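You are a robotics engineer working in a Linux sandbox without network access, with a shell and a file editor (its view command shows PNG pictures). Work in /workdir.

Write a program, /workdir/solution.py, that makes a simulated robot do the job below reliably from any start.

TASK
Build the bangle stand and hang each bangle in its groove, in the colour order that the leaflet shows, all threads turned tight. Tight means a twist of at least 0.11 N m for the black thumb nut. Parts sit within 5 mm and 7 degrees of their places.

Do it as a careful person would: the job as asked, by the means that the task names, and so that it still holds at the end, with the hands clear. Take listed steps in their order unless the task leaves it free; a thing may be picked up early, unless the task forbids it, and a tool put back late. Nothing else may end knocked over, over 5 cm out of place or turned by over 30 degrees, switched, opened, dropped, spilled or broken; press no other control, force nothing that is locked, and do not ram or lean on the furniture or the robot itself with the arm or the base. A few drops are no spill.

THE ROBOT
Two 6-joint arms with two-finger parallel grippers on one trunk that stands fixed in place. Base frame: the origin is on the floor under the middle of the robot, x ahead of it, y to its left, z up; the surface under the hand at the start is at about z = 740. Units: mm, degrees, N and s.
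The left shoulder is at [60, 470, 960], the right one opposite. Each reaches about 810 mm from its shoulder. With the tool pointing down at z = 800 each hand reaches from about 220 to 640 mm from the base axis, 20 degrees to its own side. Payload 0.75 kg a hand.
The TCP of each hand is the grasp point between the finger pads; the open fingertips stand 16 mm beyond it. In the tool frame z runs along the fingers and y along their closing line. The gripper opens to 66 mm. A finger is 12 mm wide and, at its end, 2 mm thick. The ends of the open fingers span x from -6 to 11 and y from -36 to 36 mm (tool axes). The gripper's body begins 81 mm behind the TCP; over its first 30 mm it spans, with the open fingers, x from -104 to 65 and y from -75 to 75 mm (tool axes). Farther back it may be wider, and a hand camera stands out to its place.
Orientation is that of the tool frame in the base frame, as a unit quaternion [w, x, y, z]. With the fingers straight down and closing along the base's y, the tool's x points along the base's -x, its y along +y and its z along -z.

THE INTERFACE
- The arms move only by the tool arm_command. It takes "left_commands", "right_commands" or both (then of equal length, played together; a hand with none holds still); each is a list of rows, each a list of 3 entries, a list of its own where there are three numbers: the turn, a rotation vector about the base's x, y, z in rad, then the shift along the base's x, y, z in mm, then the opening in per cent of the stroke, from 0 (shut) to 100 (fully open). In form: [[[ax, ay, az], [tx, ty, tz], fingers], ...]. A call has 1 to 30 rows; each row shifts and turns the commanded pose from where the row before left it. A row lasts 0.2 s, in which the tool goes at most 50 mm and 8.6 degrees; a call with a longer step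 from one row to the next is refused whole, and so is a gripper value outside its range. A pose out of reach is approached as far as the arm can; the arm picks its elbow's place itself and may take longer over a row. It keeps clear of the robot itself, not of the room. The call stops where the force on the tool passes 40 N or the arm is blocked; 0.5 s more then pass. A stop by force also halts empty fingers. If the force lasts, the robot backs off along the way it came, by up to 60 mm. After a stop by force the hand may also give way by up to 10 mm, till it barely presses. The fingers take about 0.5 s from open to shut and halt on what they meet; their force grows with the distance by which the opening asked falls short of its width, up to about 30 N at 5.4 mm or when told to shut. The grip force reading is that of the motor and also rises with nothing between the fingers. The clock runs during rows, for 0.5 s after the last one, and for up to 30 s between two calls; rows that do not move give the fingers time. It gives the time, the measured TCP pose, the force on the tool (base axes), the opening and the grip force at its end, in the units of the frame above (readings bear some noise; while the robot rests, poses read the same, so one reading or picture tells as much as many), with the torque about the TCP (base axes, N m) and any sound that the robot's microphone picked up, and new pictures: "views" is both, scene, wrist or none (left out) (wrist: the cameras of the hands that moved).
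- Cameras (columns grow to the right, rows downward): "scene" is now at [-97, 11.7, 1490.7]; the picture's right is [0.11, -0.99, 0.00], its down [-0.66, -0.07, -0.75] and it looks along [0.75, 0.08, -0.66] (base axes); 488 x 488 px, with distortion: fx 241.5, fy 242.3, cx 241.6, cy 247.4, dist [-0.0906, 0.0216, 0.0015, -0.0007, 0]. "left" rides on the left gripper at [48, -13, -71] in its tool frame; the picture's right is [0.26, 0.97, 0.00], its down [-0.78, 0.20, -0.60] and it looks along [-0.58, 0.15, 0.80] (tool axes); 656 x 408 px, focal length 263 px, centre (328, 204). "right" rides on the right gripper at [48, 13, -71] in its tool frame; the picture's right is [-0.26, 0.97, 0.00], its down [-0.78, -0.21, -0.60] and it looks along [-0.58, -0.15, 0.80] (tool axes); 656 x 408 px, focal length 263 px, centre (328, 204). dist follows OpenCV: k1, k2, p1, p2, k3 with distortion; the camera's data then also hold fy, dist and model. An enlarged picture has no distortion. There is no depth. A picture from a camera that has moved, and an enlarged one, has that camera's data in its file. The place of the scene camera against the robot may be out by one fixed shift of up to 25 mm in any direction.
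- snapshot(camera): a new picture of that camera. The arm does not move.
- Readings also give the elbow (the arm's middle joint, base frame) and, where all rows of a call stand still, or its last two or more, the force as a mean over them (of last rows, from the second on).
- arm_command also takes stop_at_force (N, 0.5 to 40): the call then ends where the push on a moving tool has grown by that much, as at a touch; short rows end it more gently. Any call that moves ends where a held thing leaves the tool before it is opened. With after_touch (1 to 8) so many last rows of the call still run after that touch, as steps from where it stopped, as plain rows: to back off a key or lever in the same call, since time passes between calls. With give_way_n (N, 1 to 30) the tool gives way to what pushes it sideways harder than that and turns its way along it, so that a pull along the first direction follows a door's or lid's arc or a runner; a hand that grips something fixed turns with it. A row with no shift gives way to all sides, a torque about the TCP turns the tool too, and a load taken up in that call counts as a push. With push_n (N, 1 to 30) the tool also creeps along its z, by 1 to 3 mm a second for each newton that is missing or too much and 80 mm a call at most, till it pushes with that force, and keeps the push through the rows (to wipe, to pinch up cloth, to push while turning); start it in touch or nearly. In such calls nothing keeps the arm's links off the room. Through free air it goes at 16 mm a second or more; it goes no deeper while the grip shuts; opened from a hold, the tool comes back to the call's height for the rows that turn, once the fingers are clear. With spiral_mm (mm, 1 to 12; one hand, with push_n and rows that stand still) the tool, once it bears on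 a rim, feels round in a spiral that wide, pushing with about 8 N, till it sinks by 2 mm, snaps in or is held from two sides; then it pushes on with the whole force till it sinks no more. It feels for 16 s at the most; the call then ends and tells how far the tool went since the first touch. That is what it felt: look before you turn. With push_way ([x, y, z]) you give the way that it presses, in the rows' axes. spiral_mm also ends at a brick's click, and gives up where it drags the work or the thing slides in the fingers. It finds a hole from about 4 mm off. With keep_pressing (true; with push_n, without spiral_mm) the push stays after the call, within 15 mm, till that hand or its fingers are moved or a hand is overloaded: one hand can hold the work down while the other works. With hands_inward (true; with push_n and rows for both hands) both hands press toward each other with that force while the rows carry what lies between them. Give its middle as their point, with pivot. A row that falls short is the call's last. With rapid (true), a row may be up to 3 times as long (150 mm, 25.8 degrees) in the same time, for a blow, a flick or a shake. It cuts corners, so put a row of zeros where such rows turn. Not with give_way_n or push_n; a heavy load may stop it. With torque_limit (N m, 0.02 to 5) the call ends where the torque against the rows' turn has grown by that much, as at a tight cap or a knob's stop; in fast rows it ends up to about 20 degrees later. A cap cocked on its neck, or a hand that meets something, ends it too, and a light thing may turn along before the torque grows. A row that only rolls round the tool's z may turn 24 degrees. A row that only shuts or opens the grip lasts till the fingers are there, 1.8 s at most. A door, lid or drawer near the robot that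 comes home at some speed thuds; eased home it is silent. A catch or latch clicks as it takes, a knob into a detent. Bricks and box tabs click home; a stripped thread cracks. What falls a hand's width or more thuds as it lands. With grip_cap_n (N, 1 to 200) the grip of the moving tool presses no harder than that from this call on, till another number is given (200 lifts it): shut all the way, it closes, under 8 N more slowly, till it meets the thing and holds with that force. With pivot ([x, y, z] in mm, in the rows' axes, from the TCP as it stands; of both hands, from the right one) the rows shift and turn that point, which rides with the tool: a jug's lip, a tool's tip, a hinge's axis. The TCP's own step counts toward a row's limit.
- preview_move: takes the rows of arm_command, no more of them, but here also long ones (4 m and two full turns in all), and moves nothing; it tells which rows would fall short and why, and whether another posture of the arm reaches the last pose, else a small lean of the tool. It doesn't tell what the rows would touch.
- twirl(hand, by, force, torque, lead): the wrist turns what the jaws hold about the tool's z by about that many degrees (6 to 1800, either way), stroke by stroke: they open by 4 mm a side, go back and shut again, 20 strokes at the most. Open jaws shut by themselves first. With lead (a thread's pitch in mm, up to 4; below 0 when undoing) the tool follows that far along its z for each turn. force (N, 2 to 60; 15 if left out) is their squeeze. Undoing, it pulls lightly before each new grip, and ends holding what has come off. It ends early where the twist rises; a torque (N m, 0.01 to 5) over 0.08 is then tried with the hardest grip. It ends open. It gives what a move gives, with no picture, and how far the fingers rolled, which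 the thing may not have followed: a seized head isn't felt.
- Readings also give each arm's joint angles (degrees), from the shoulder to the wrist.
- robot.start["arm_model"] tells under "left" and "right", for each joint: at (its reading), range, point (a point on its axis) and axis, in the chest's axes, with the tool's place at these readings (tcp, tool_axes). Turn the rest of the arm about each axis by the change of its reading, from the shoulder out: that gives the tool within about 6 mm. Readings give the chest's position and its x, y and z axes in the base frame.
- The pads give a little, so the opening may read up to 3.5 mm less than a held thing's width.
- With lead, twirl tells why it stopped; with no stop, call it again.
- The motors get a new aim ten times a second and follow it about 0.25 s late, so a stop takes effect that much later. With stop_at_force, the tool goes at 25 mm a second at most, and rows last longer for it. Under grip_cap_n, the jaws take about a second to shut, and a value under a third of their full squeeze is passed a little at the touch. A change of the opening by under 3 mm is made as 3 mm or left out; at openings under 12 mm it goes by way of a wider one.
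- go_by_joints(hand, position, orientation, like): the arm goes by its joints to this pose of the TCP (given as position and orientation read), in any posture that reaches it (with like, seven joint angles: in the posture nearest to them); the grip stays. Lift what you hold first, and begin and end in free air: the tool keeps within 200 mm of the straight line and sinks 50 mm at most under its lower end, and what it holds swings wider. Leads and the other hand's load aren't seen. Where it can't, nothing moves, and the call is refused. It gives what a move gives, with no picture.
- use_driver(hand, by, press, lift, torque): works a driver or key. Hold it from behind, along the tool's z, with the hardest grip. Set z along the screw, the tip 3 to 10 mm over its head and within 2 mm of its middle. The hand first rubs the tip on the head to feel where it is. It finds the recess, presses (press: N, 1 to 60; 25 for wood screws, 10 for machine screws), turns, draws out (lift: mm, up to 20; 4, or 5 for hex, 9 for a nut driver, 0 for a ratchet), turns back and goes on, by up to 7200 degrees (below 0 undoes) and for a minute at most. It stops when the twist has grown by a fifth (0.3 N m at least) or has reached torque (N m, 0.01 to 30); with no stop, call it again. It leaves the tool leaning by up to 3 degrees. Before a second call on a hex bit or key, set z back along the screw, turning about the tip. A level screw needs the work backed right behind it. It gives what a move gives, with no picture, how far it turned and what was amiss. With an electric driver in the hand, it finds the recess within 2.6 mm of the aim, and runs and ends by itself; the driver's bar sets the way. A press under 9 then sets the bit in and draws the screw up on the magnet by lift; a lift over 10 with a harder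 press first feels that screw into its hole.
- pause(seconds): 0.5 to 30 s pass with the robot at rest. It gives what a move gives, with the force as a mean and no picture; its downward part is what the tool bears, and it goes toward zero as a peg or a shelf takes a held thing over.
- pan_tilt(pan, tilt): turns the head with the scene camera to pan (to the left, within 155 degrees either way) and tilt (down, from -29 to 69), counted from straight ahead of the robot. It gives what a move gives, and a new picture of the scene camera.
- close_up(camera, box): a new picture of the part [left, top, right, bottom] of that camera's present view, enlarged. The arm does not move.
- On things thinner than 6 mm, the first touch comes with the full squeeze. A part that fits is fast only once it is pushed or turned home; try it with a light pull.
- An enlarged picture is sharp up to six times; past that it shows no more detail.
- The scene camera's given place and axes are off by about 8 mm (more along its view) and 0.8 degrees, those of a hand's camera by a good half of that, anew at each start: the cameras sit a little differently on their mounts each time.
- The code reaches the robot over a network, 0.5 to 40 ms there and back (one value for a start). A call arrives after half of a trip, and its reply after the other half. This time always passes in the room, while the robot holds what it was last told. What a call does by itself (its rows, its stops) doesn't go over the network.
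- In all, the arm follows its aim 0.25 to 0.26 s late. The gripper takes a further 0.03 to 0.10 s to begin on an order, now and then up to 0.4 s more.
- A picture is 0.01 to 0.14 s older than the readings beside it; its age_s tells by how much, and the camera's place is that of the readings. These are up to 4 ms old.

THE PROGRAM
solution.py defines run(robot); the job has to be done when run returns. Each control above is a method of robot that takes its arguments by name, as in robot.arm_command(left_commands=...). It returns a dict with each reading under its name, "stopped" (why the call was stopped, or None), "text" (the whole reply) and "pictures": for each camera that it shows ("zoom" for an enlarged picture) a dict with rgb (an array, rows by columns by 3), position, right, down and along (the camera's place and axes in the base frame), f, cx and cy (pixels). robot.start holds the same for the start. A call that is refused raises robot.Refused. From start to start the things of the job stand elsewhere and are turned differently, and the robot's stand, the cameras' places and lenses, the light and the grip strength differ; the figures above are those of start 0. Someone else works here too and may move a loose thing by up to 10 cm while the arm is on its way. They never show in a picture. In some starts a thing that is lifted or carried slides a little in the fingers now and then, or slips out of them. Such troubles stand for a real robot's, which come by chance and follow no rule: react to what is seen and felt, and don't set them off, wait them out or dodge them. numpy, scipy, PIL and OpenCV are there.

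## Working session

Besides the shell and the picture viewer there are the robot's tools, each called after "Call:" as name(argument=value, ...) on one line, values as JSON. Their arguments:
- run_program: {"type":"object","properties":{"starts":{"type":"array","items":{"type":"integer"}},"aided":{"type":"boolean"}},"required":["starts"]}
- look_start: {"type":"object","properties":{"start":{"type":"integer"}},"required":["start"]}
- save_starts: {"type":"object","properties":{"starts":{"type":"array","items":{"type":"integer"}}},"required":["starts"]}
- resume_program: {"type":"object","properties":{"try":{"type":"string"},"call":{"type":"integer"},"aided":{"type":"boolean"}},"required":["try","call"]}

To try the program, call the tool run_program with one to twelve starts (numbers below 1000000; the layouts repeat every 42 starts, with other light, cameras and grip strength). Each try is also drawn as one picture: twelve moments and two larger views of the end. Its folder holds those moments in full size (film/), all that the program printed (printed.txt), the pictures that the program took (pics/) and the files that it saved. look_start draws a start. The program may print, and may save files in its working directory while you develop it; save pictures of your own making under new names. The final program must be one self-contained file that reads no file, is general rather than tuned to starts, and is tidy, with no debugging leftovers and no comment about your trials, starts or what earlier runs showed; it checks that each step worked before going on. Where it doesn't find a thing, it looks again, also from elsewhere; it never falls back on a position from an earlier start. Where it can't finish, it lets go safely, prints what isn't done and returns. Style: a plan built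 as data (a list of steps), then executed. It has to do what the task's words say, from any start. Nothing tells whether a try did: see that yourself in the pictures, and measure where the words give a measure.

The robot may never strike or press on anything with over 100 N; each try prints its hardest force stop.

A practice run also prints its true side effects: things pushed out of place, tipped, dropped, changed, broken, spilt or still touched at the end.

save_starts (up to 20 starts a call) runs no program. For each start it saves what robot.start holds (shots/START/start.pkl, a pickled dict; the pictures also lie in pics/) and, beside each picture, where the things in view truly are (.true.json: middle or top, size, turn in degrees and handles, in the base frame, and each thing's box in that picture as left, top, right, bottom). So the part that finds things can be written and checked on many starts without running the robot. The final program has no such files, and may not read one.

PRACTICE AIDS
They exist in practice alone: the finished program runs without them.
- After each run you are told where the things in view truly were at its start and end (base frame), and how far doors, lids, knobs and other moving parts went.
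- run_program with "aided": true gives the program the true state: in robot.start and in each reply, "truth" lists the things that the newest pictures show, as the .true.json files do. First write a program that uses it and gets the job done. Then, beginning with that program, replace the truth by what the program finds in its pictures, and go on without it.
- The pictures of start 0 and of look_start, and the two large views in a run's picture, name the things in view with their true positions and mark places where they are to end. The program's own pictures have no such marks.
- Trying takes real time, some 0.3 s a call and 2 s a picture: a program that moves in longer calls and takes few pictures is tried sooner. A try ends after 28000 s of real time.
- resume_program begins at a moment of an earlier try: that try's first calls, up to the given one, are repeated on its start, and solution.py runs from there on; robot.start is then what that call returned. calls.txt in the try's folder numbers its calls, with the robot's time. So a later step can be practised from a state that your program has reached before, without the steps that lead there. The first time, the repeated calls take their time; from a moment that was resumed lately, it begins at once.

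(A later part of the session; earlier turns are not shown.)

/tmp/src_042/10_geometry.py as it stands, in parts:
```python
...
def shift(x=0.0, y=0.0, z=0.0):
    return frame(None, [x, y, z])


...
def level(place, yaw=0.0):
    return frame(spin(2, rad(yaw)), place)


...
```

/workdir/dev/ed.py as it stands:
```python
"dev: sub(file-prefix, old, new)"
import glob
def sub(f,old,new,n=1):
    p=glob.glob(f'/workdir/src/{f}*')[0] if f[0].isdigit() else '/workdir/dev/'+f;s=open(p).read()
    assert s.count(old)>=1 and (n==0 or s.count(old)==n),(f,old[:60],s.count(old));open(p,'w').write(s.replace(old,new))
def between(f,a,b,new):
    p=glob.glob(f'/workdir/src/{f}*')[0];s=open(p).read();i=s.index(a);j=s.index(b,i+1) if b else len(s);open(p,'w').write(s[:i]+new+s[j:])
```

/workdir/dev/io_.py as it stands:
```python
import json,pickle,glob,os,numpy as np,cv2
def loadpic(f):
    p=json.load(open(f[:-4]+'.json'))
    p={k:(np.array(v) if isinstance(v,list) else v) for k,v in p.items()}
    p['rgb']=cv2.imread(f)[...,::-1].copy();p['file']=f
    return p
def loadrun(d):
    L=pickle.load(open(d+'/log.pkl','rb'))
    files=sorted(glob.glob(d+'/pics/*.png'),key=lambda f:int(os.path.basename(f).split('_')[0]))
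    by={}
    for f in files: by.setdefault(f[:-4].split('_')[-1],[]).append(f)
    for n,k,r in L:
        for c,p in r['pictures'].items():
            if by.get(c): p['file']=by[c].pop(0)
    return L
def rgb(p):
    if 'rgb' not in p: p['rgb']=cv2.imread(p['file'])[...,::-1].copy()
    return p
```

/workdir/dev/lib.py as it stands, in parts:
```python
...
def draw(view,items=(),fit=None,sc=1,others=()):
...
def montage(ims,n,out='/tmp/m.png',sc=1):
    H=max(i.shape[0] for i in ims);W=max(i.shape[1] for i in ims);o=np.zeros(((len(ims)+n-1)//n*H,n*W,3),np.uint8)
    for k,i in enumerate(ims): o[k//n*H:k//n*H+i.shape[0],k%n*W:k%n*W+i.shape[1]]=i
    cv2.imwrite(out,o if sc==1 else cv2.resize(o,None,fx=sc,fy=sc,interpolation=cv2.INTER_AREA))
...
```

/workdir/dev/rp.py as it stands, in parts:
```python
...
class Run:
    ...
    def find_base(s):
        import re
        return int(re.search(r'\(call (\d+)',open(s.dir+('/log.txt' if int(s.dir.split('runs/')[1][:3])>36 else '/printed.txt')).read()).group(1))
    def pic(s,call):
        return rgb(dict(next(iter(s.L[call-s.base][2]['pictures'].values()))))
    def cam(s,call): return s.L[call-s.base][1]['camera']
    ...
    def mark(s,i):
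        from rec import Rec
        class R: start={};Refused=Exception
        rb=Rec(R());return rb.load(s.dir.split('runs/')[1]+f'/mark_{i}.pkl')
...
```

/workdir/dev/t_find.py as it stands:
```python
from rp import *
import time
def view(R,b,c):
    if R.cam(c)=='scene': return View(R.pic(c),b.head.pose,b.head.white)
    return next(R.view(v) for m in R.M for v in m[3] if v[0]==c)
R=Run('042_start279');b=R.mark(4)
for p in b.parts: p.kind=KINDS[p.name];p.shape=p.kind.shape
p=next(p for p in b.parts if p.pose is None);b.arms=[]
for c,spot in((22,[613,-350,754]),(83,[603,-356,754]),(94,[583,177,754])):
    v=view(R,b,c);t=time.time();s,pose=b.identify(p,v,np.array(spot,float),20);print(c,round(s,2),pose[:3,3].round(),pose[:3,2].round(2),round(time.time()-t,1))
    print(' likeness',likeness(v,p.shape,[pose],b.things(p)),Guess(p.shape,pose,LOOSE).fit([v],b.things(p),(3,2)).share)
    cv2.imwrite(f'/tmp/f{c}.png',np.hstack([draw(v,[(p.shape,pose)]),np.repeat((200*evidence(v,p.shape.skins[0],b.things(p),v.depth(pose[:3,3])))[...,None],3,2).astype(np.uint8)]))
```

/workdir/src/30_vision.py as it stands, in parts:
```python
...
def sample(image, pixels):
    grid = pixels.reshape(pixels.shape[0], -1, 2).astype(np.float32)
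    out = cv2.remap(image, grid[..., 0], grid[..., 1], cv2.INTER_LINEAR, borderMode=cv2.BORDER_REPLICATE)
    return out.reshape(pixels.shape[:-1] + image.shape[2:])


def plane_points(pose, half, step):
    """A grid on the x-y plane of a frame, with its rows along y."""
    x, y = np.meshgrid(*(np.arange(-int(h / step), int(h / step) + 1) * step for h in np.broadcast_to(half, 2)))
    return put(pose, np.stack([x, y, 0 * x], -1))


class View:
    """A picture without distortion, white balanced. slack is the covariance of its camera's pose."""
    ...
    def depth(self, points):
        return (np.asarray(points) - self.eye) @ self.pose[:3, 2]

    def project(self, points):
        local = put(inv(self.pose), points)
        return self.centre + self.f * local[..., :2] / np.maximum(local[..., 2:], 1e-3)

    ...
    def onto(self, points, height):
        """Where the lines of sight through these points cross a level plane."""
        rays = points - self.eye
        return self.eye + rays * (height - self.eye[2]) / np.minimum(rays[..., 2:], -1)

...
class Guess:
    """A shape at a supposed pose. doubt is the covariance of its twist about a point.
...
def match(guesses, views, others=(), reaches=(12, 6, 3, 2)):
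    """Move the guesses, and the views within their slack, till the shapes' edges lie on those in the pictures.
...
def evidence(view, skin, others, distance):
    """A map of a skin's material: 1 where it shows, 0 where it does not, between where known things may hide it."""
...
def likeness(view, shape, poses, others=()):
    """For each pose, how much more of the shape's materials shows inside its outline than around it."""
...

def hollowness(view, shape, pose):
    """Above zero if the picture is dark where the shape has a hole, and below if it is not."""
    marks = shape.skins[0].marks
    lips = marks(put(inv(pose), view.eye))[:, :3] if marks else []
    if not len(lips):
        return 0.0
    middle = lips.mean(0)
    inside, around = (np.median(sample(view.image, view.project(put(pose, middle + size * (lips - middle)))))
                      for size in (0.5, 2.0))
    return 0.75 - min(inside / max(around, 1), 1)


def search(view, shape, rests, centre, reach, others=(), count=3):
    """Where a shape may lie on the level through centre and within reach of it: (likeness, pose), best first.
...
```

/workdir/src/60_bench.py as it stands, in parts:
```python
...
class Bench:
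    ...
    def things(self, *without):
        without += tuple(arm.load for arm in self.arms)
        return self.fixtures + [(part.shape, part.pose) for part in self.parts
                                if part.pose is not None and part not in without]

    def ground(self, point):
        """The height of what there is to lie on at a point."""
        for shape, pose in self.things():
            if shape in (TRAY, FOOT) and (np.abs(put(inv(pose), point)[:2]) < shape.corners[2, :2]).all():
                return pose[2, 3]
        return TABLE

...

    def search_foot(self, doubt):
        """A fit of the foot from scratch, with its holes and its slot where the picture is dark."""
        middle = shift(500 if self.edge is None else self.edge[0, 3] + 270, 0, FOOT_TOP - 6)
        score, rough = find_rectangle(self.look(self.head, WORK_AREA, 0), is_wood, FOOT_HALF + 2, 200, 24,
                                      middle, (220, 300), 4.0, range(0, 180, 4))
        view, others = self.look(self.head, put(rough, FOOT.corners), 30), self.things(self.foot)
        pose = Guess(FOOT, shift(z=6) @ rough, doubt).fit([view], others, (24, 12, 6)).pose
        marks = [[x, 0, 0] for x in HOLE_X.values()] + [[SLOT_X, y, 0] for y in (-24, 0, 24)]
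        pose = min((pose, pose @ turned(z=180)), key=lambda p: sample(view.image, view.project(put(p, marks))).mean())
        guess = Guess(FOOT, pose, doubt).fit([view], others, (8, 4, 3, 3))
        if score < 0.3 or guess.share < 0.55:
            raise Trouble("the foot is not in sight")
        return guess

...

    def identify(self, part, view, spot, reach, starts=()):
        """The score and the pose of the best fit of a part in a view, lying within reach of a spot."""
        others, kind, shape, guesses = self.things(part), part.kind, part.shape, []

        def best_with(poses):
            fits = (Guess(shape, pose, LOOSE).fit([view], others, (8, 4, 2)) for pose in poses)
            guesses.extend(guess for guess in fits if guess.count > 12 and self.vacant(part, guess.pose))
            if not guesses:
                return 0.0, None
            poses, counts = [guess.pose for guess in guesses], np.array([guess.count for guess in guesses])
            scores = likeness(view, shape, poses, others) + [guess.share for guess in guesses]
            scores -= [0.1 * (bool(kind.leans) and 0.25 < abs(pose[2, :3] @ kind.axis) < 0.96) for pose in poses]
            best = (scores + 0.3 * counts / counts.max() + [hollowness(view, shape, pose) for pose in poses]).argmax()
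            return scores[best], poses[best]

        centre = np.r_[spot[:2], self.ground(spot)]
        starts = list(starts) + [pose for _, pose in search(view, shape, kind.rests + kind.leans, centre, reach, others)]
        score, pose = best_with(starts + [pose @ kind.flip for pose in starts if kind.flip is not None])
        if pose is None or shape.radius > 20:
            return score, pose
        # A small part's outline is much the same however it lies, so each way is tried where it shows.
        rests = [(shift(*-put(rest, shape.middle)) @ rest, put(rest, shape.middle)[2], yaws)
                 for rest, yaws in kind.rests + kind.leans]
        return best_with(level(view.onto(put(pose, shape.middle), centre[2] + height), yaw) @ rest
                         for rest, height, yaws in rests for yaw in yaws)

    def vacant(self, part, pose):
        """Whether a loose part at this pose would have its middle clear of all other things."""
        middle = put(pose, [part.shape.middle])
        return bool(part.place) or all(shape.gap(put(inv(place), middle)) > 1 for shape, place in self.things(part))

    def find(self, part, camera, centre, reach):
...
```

View /tmp/m.png

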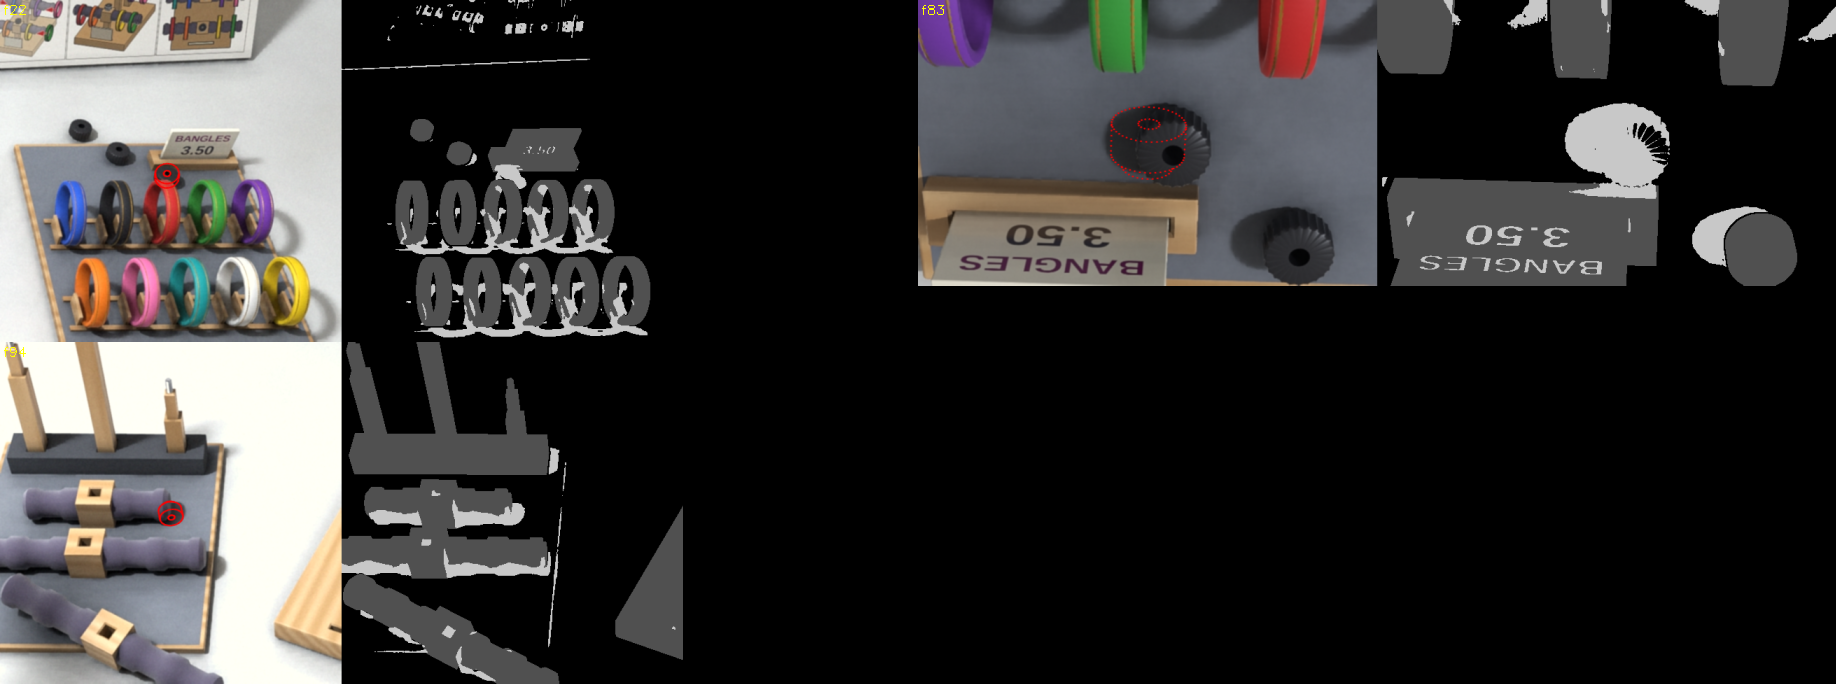

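```bash
cd /workdir; cat > /tmp/d.py <<'EOF'
from rp import *
def view(R,b,c):
    if R.cam(c)=='scene': return View(R.pic(c),b.head.pose,b.head.white)
    return next(R.view(v) for m in R.M for v in m[3] if v[0]==c)
R=Run('042_start279');b=R.mark(4)
v=view(R,b,83);print('hand');
for x in range(250,430,14): print(x,v.image[208:213,x-2:x+3].mean((0,1)).round(),end=' ')
v=view(R,b,22);print('head')
for x in range(176,236,5): print(x,v.image[221,x].round(),end=' ')
v=view(R,b,94);print('roll shadow')
for x in range(240,276,5): print(x,v.image[246,x].round(),end=' ')
EOF
/tmp/py /tmp/d.py
```

```text
hand
250 [81. 84. 92.] 264 [70. 72. 78.] 278 [39. 39. 40.] 292 [37. 37. 39.] 306 [33. 33. 35.] 320 [39. 39. 41.] 334 [44. 43. 46.] 348 [45. 45. 48.] 362 [ 8.  9. 10.] 376 [38. 39. 41.] 390 [53. 53. 57.] 404 [61. 61. 65.] 418 [64. 66. 71.] head
176 [56. 55. 59.] 181 [50. 51. 53.] 186 [54. 55. 56.] 191 [69. 72. 75.] 196 [123. 128. 136.] 201 [124. 127. 136.] 206 [118. 123. 131.] 211 [134. 117.  99.] 216 [188. 151. 110.] 221 [199. 159. 112.] 226 [149. 117.  83.] 231 [185. 178. 161.] roll shadow
240 [59. 56. 61.] 245 [39. 39. 40.] 250 [45. 45. 48.] 255 [53. 55. 58.] 260 [65. 68. 71.] 265 [124. 129. 139.] 270 [143. 150. 162.] 275 [146. 153. 166.] 
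```

```bash
cd /workdir; cat > /tmp/e11.py <<'EOF'
from ed import *
between('60','    def identify','    def vacant','''    def identify(self, part, view, spot, reach, starts=()):
        """The score and the pose of the best fit of a part in a view, lying within reach of a spot."""
        others, kind, shape, guesses = self.things(part), part.kind, part.shape, []

        def best_with(poses):
            fits = (Guess(shape, pose, LOOSE).fit([view], others, (8, 4, 2)) for pose in poses)
            guesses.extend(guess for guess in fits if guess.count > 12 and self.vacant(part, guess.pose))
            if not guesses:
                return 0.0, None
            poses, counts = [guess.pose for guess in guesses], np.array([guess.count for guess in guesses])
            holes = np.array([hollowness(view, shape, pose) for pose in poses])
            scores = likeness(view, shape, poses, others) + [guess.share for guess in guesses] + holes / 2
            scores -= [0.1 * (bool(kind.leans) and 0.25 < abs(pose[2, :3] @ kind.axis) < 0.96) for pose in poses]
            best = (scores + holes / 2 + 0.3 * counts / counts.max()).argmax()
            return scores[best], poses[best]

        centre = np.r_[spot[:2], self.ground(spot)]
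        starts = list(starts) + [pose for _, pose in search(view, shape, kind.rests + kind.leans, centre, reach, others)]
        score, pose = best_with(starts + [pose @ kind.flip for pose in starts if kind.flip is not None])
        if pose is None or shape.radius > 20:
            return score, pose
        # A small part's outline is much the same however it lies, and its shadow is as dark as it is.
        # So each way to lie is tried where it shows, and where that puts its hole on the darkest spot nearby.
        starts = []
        for rest, yaws in kind.rests + kind.leans:
            middle = put(rest, shape.middle)
            place = view.onto(put(pose, shape.middle), centre[2] + middle[2])
            starts += [level(place, yaw) @ shift(*-middle) @ rest for yaw in yaws]
        return best_with(starts + [onto_hole(view, shape, start, 12) for start in starts])

''')
between('30','def hollowness','def search','''def darkness(view, shape, pose, shifts):
    """For each shift of a shape, how much darker the picture is in its hole than around it; None if it shows none."""
    marks = shape.skins[0].marks
    lips = put(pose, marks(put(inv(pose), view.eye))[:, :3]) if marks else []
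    if not len(lips):
        return None
    rings = (shifts[:, None] + lips.mean(0) + size * (lips - lips.mean(0)) for size in (0.5, 2.0))
    inside, around = (np.median(sample(view.image, view.project(ring)), axis=(1, 2)) for ring in rings)
    return 1 - np.minimum(inside / np.maximum(around, 1), 1)


def hollowness(view, shape, pose):
    """Above zero if the picture is dark where the shape has a hole, and below if it is not."""
    dark = darkness(view, shape, pose, np.zeros((1, 3)))
    return 0.0 if dark is None else dark[0] - 0.25


def onto_hole(view, shape, pose, reach):
    """The pose shifted on the level, within reach, so that the shape's hole lies on the darkest spot."""
    shifts = plane_points(IDENTITY, reach, 1.0).reshape(-1, 3)
    dark = darkness(view, shape, pose, shifts)
    return pose if dark is None else shift(*shifts[dark.argmax()]) @ pose


''')
EOF
/tmp/py /tmp/e11.py; /tmp/py t_find.py; cat > dev/t_nutid.py <<'EOF'
"all nut identifications of some runs, redone"
from rp import *
import re,time
ims=[]
for run in sys.argv[2:]:
    R=Run(run);marks={}
    step=2
    for line in open(R.dir+'/log.txt'):
        m=re.match(r'== (\d+)',line)
        if m: step=int(m.group(1))
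        m=re.match(r'\s+(\d+)\s+identify nut \[(.*)\] ([\d.]+)',line)
        if not m or step not in(2,13,15,17): continue
        c=int(m.group(1));spot=np.array(eval('['+m.group(2)+']'));old=float(m.group(3))
        try: b=R.mark(max(2,step-1))
        except Exception: continue
        for p in b.parts: p.kind=KINDS[p.name];p.shape=p.kind.shape
        b.arms=[];p=min((p for p in b.parts if p.name=='nut' and not p.place),key=lambda p:60 if p.pose is None else norm(p.pose[:3,3]-spot))
        try: v=next(R.view(v) for m in R.M for v in m[3] if v[0]==c)
        except StopIteration: continue
        if old<.8: continue
        s,pose=b.identify(p,v,spot,20)
        if pose is None: print(run,c,old,None);continue
        u=v.project(pose[:3,3]);h=int(24*v.f/v.depth(pose[:3,3]));sc=150/(2*h)
        im=draw(v,[(p.shape,pose)],sc=max(1,sc));k=max(1,sc);im=cv2.getRectSubPix(im,(int(2*h*k),int(2*h*k)),tuple(((u+.5)*k).tolist()));im=cv2.resize(np.clip(im*1.5,0,255).astype(np.uint8),(150,150),interpolation=cv2.INTER_AREA)
        cv2.putText(im,f'{run[-3:]} {c} {old:.1f}>{s:.2f}',(1,11),0,.4,(0,255,255),1);cv2.putText(im,f'{pose[2,2]:.2f}',(1,146),0,.4,(0,255,255),1);ims.append(im)
montage(ims,12,sys.argv[1])
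EOF
(/tmp/py t_nutid.py /tmp/n0.png 042_start253 042_start255 042_start257 042_start258 042_start262 042_start263 042_start267 042_start279 &  /tmp/py t_nutid.py /tmp/n1.png 041_start218 041_start223 041_start228 041_start231 041_start232 041_start233 041_start234 041_start251; wait)
```

```text
22 0.98 [ 603. -348.  757.] [-0.    0.01  1.  ] 1.5
 likeness [0.21] 0.5373134328358209
83 1.22 [ 602. -348.  757.] [ 0.01 -0.    1.  ] 1.7
 likeness [0.37] 0.5638297872340425
94 1.21 [579. 178. 760.] [-0.96 -0.28 -0.01] 1.6
 likeness [0.57] 0.6136363636363636
```

View /tmp/n0.png

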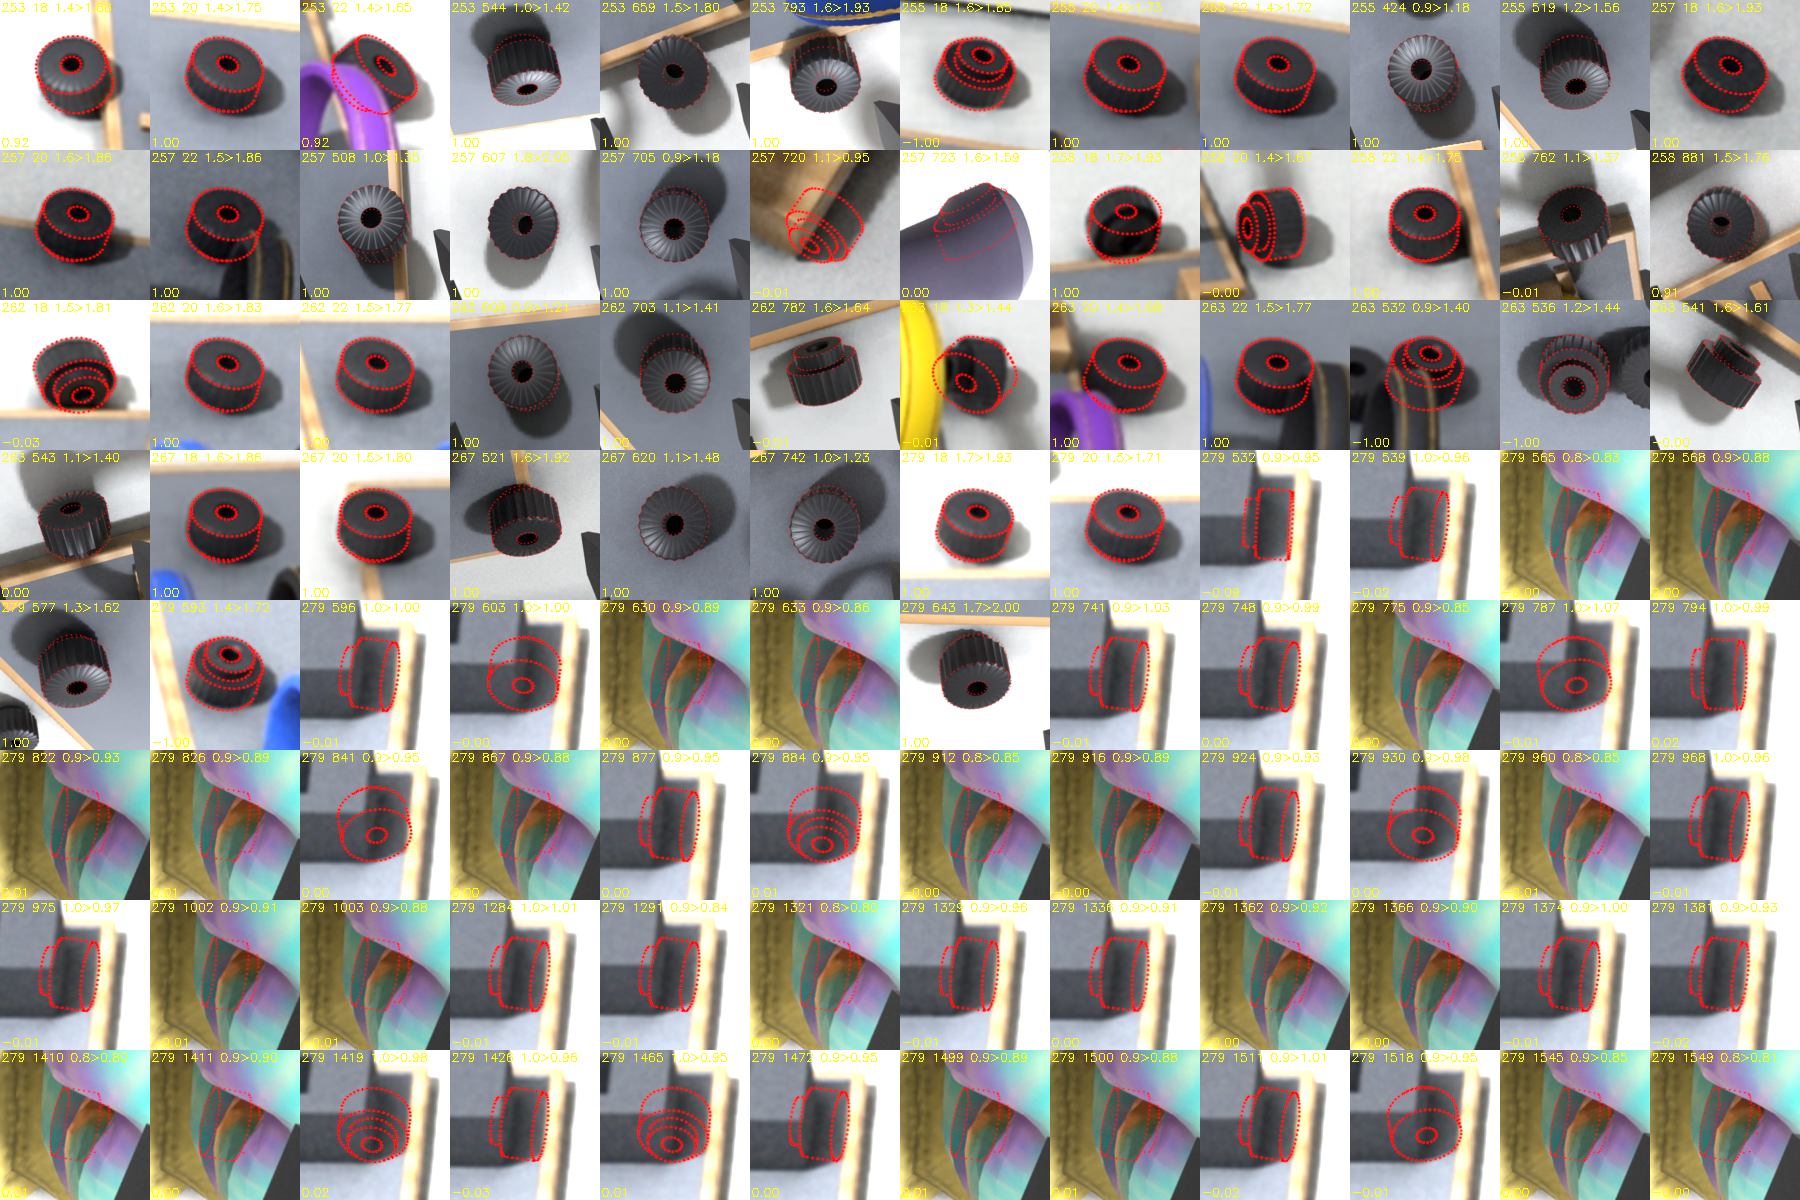

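View /tmp/n1.png

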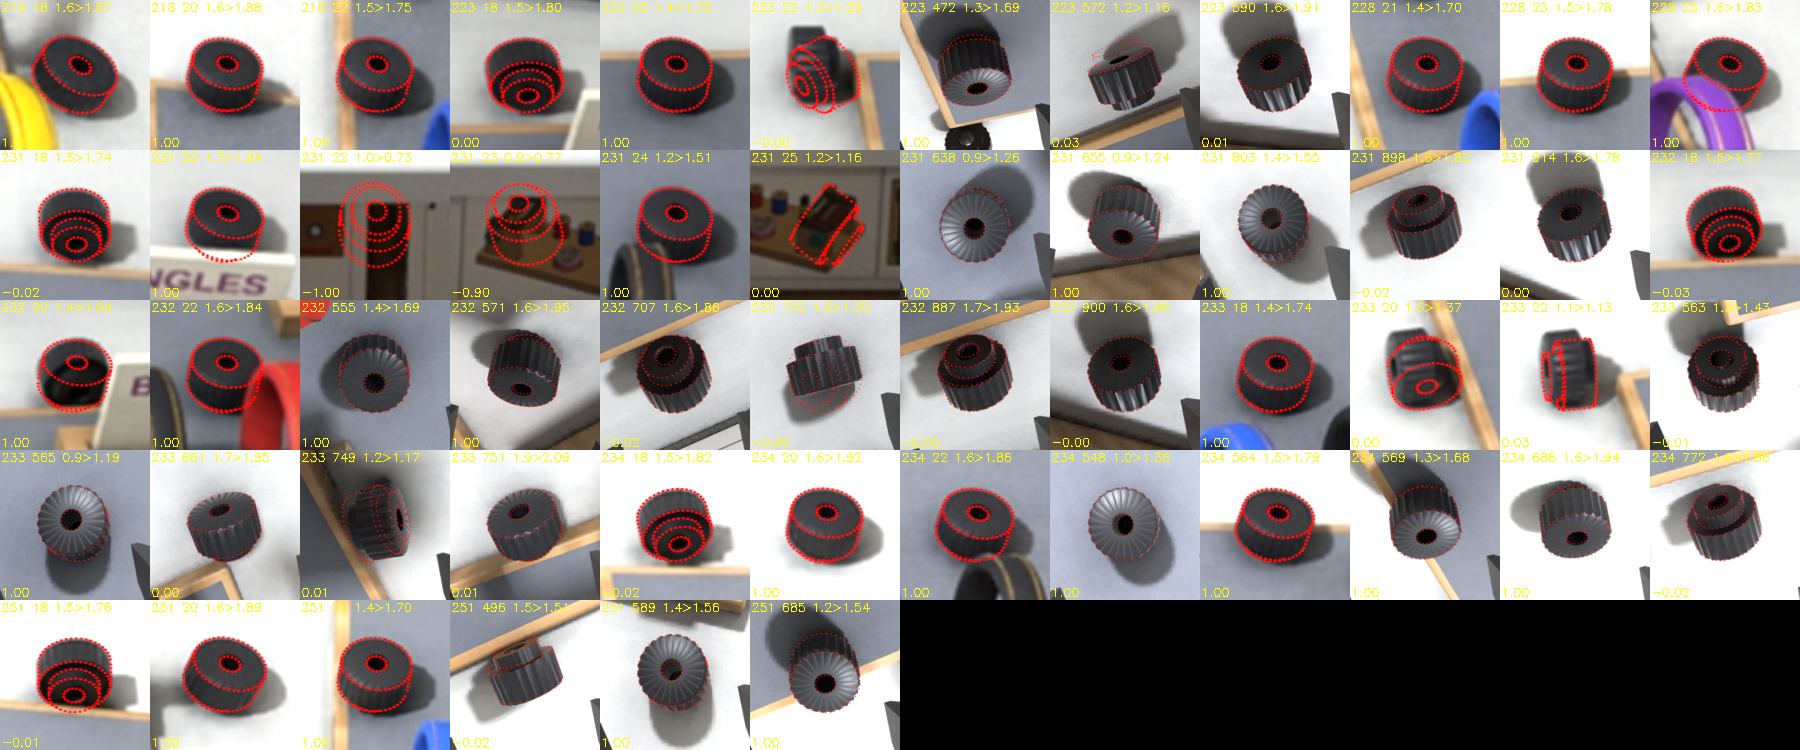

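```bash
cd /workdir; cat > /tmp/d.py <<'EOF'
from rp import *
import re
ims=[]
for run,c,step in(('041_start223',572,15),('041_start232',722,15),('041_start233',749,17),('041_start233',20,2),('042_start258',18,2)):
    R=Run(run);line=[l for l in open(R.dir+'/log.txt') if re.match(r'\s+%d\s+identify'%c,l)][0];spot=np.array(eval(re.search(r'\[.*\]',line).group(0)))
    b=R.mark(max(2,step-1))
    for p in b.parts: p.kind=KINDS[p.name];p.shape=p.kind.shape
    b.arms=[];p=min((p for p in b.parts if p.name=='nut' and not p.place),key=lambda p:norm(p.pose[:3,3]-spot))
    v=next(R.view(v) for m in R.M for v in m[3] if v[0]==c);O=b.things(p)
    s,pose=b.identify(p,v,spot,20);print(run,c,round(s,2),pose[:3,3].round(),pose[:3,2].round(2))
    C=[]
    for rest,yaws in p.kind.rests:
      for yaw in yaws:
        for dx,dy in product((-5,0,5),repeat=2):
            mid=put(rest,p.shape.middle);pl=v.onto(put(pose,p.shape.middle),b.ground(spot)+mid[2])+[dx,dy,0]
            g=Guess(p.shape,level(pl,yaw)@shift(*-mid)@rest,LOOSE).fit([v],O,(8,4,2));C.append(g)
    L=likeness(v,p.shape,[g.pose for g in C],O);H=np.array([hollowness(v,p.shape,g.pose) for g in C]);N=np.array([g.count for g in C]);S=L+[g.share for g in C]+H+.3*N/N.max()
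    for i in [S.argmax(),N.argmax()]: print('   ',C[i].pose[:3,3].round(),C[i].pose[:3,2].round(2),'L %.2f sh %.2f H %.2f n %d'%(L[i],C[i].share,H[i],N[i]))
    u=v.project(pose[:3,3]);h=int(24*v.f/v.depth(pose[:3,3]));k=max(1,120/h)
    for im in (draw(v,[(p.shape,C[S.argmax()].pose)],sc=k),cv2.resize(np.repeat((130*evidence(v,p.shape.skins[0],O,v.depth(pose[:3,3])))[...,None],3,2).astype(np.uint8),None,fx=k,fy=k)):
        im=cv2.getRectSubPix(im,(int(2*h*k),int(2*h*k)),tuple(((u+.5)*k).tolist()));ims.append(cv2.resize(np.clip(im*1.5,0,255).astype(np.uint8),(240,240),interpolation=cv2.INTER_AREA))
montage(ims[::2]+ims[1::2],5)
EOF
/tmp/py /tmp/d.py
```

```text
041_start223 572 1.16 [ 595. -318.  751.] [-1.    0.02  0.03]
    [ 596. -318.  751.] [ 1.   -0.03  0.01] L 0.58 sh 0.68 H 0.00 n 61
    [ 596. -318.  751.] [ 1.   -0.03  0.01] L 0.58 sh 0.68 H 0.00 n 61
041_start232 722 1.2 [ 377. -151.  748.] [ 0.02  0.4  -0.92]
    [ 377. -150.  752.] [ 0.87 -0.5   0.01] L 0.63 sh 0.86 H 0.00 n 57
    [ 377. -150.  752.] [ 0.87 -0.5   0.01] L 0.63 sh 0.86 H 0.00 n 57
041_start233 749 1.17 [ 491. -206.  751.] [ 0.25 -0.97  0.01]
    [ 493. -203.  750.] [-0.28  0.96 -0.  ] L 0.50 sh 0.27 H 0.67 n 25
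    [ 490. -203.  752.] [-0.03  1.   -0.05] L 0.61 sh 0.62 H 0.00 n 56Traceback (most recent call last):
  File "/tmp/d.py", line 8, in <module>
    b.arms=[];p=min((p for p in b.parts if p.name=='nut' and not p.place),key=lambda p:norm(p.pose[:3,3]-spot))
                ~~~^^^^^^^^^^^^^^^^^^^^^^^^^^^^^^^^^^^^^^^^^^^^^^^^^^^^^^^^^^^^^^^^^^^^^^^^^^^^^^^^^^^^^^^^^^^^
  File "/tmp/d.py", line 8, in <lambda>
    b.arms=[];p=min((p for p in b.parts if p.name=='nut' and not p.place),key=lambda p:norm(p.pose[:3,3]-spot))
                                                                                            ~~~~~~^^^^^^
TypeError: 'NoneType' object is not subscriptable
```

View /tmp/m.png

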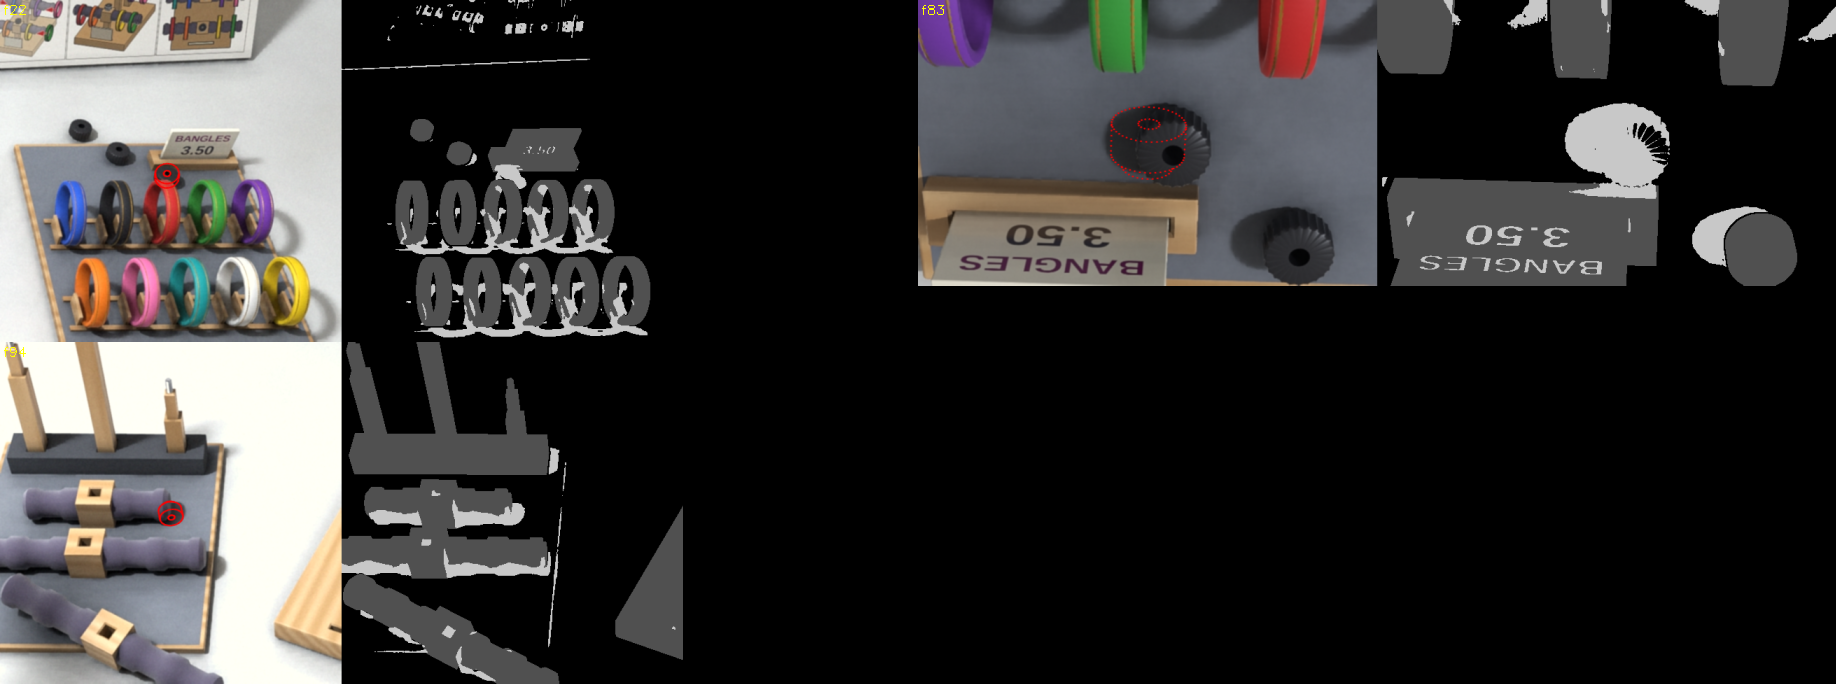

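```bash
cd /workdir; cat > /tmp/e12.py <<'EOF'
from ed import *
sub('60','''            poses, counts = [guess.pose for guess in guesses], np.array([guess.count for guess in guesses])
            holes = np.array([hollowness(view, shape, pose) for pose in poses])
            scores = likeness(view, shape, poses, others) + [guess.share for guess in guesses] + holes / 2
''','''            poses, counts = [guess.pose for guess in guesses], np.array([guess.count for guess in guesses])
            shares = np.array([guess.share for guess in guesses])
            holes = shares * [hollowness(view, shape, pose) for pose in poses]
            scores = likeness(view, shape, poses, others) + shares + 0.8 * holes
''')
sub('60','best = (scores + holes / 2 + 0.3','best = (scores + 0.2 * holes + 0.3')
sub('60','return best_with(starts + [onto_hole(view, shape, start, 12) for start in starts])','''starts += [onto_hole(view, shape, start, 12) for start in starts]
        _, pose = best_with(starts)
        return best_with(shift(x, y) @ start for start in (pose, pose @ kind.flip) for x, y in product((-4, 0, 4), repeat=2))''')
sub('t_nutid.py','if old<.8: continue','if old<.8 or (run[-3:]=="279" and c>650): continue')
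EOF
/tmp/py /tmp/e12.py; (/tmp/py t_nutid.py /tmp/n0.png 042_start253 042_start255 042_start257 042_start258 042_start262 042_start263 042_start267 042_start279 &  /tmp/py t_nutid.py /tmp/n1.png 041_start218 041_start223 041_start228 041_start231 041_start232 041_start233 041_start234 041_start251; wait); python -c "
import cv2,numpy as np
cv2.imwrite('/tmp/m.png',np.vstack([cv2.imread('/tmp/n0.png'),cv2.imread('/tmp/n1.png')]))"
```

```text
(no output)
```

View /tmp/m.png

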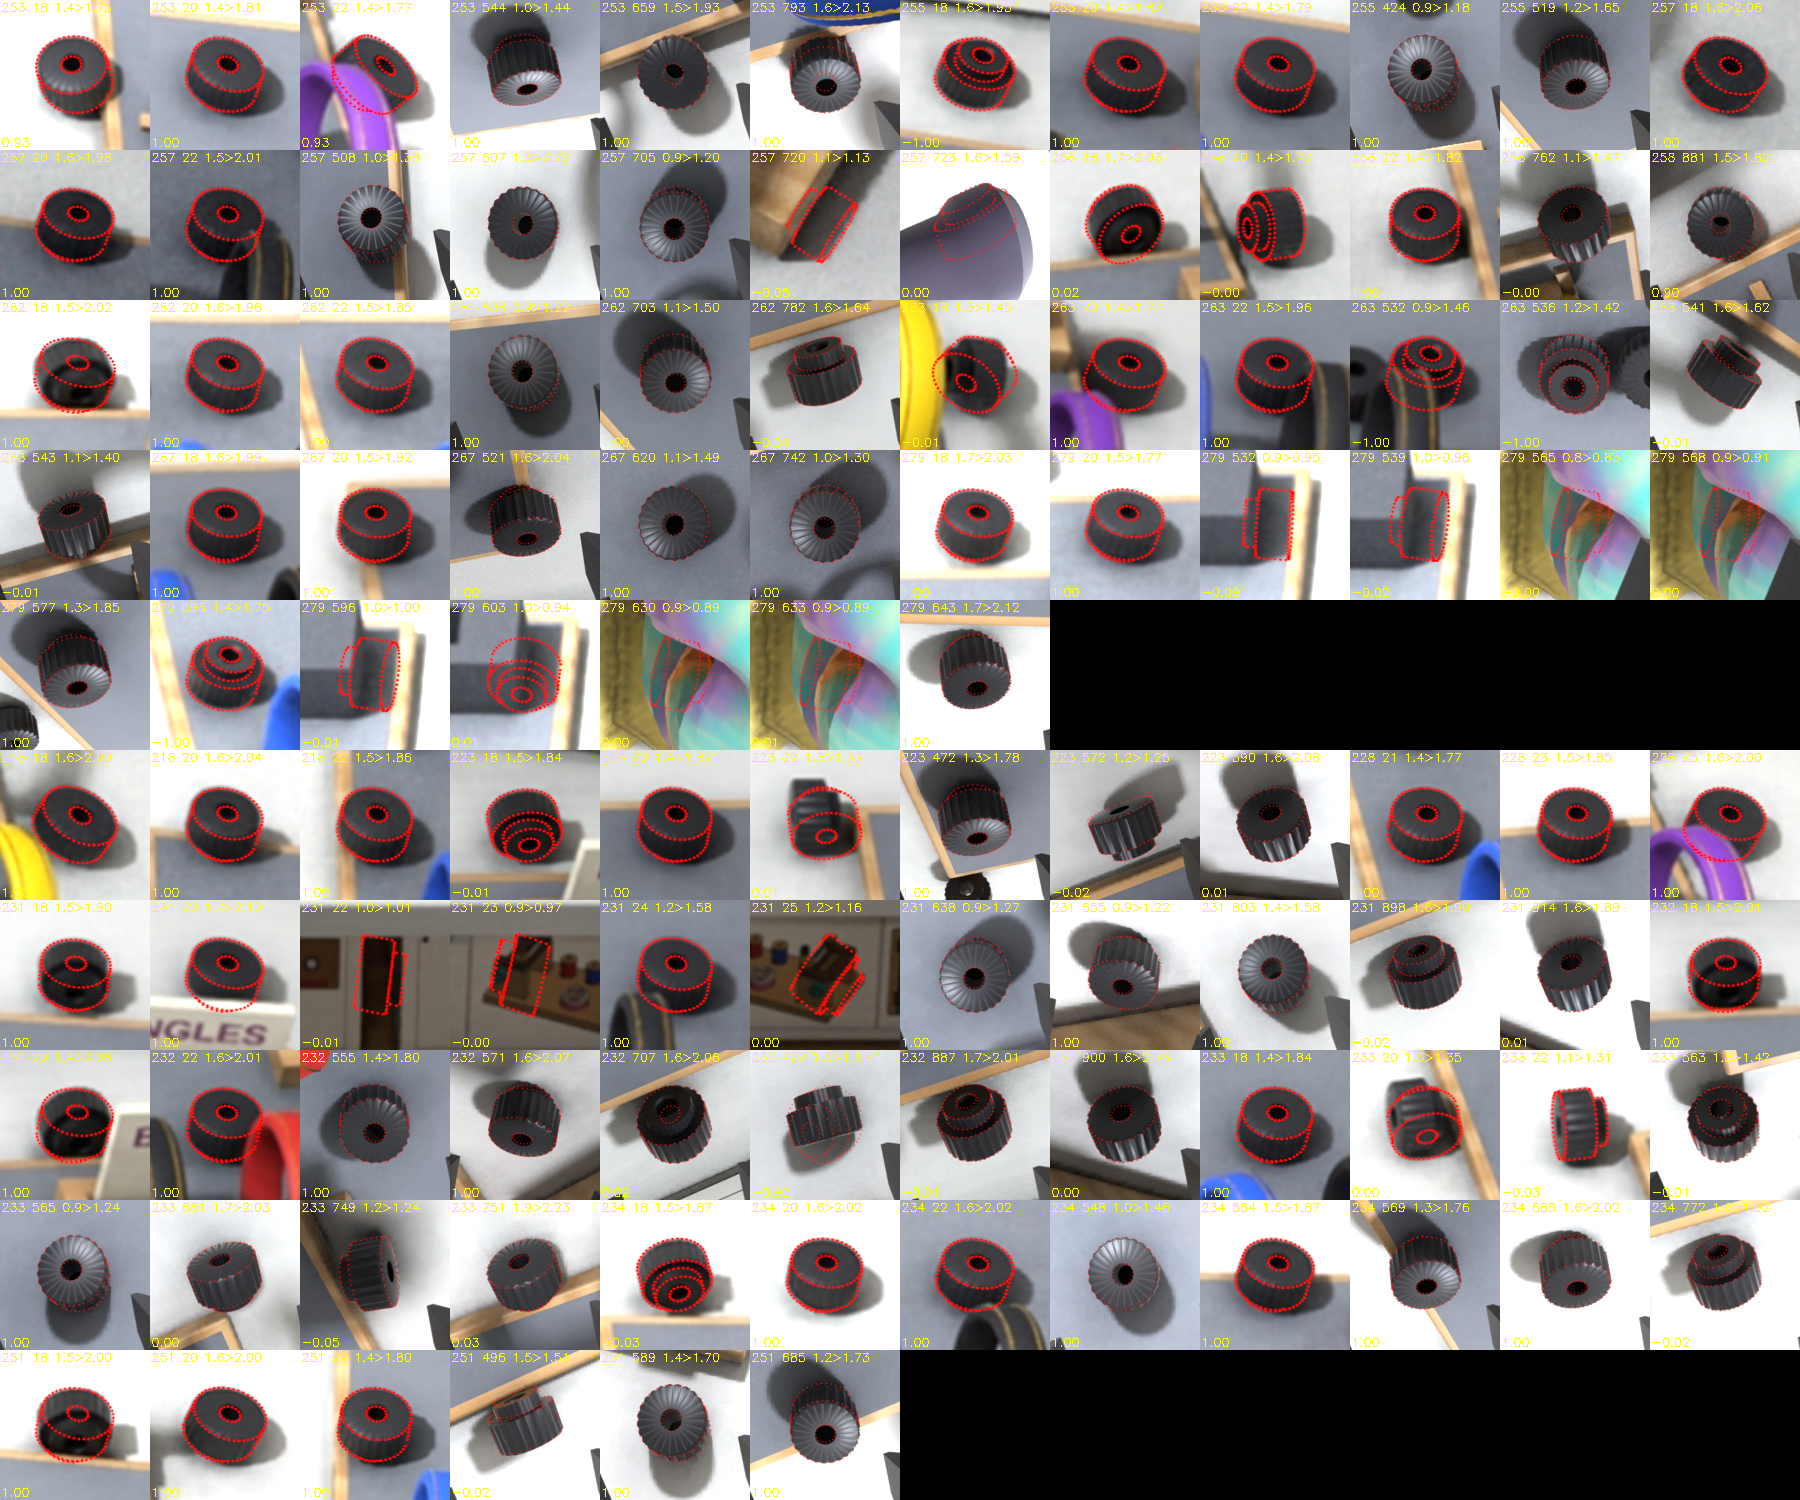

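```bash
cd /workdir; cat > /tmp/e13.py <<'EOF'
from ed import *
sub('30','''    rings = (shifts[:, None] + lips.mean(0) + size * (lips - lips.mean(0)) for size in (0.5, 2.0))
    inside, around = (np.median(sample(view.image, view.project(ring)), axis=(1, 2)) for ring in rings)
    return 1 - np.minimum(inside / np.maximum(around, 1), 1)
''','''    rings = (shifts[:, None] + lips.mean(0) + size * (lips - lips.mean(0)) for size in (0.5, 1.8))
    inside, around = (sample(view.image, view.project(ring)).mean(-1) for ring in rings)
    return 1 - np.minimum(np.median(inside, axis=1) / np.maximum(np.percentile(around, 20, axis=1), 1), 1)
''')
sub('30','dark[0] - 0.25','dark[0] - 0.2')
between('60','        starts = []\n        for rest','    def vacant','''        for _ in range(2):
            starts = []
            for rest, yaws in kind.rests + kind.leans:
                middle = put(rest, shape.middle)
                place = view.onto(put(pose, shape.middle), centre[2] + middle[2])
                starts += [level(place, yaw) @ shift(*-middle) @ rest for yaw in yaws]
            _, pose = best_with(starts + [onto_hole(view, shape, start, 12) for start in starts])
        return best_with(shift(x, y) @ start for start in (pose, pose @ kind.flip) for x, y in product((-4, 0, 4), repeat=2))

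''')
sub('t_nutid.py','if pose is None: print(run,c,old,None);continue','if pose is None: print(run,c,old,None);continue\n        if pose[2,2]>.98 and s>1.3 and c>30: continue')
EOF
/tmp/py /tmp/e13.py; (/tmp/py t_nutid.py /tmp/n0.png 042_start253 042_start255 042_start257 042_start258 042_start262 042_start263 042_start267 042_start279 &  /tmp/py t_nutid.py /tmp/n1.png 041_start218 041_start223 041_start228 041_start231 041_start232 041_start233 041_start234 041_start251; wait); python -c "
import cv2,numpy as np
cv2.imwrite('/tmp/m.png',np.vstack([cv2.imread('/tmp/n0.png'),cv2.imread('/tmp/n1.png')]))"
```

```text
(no output)
```

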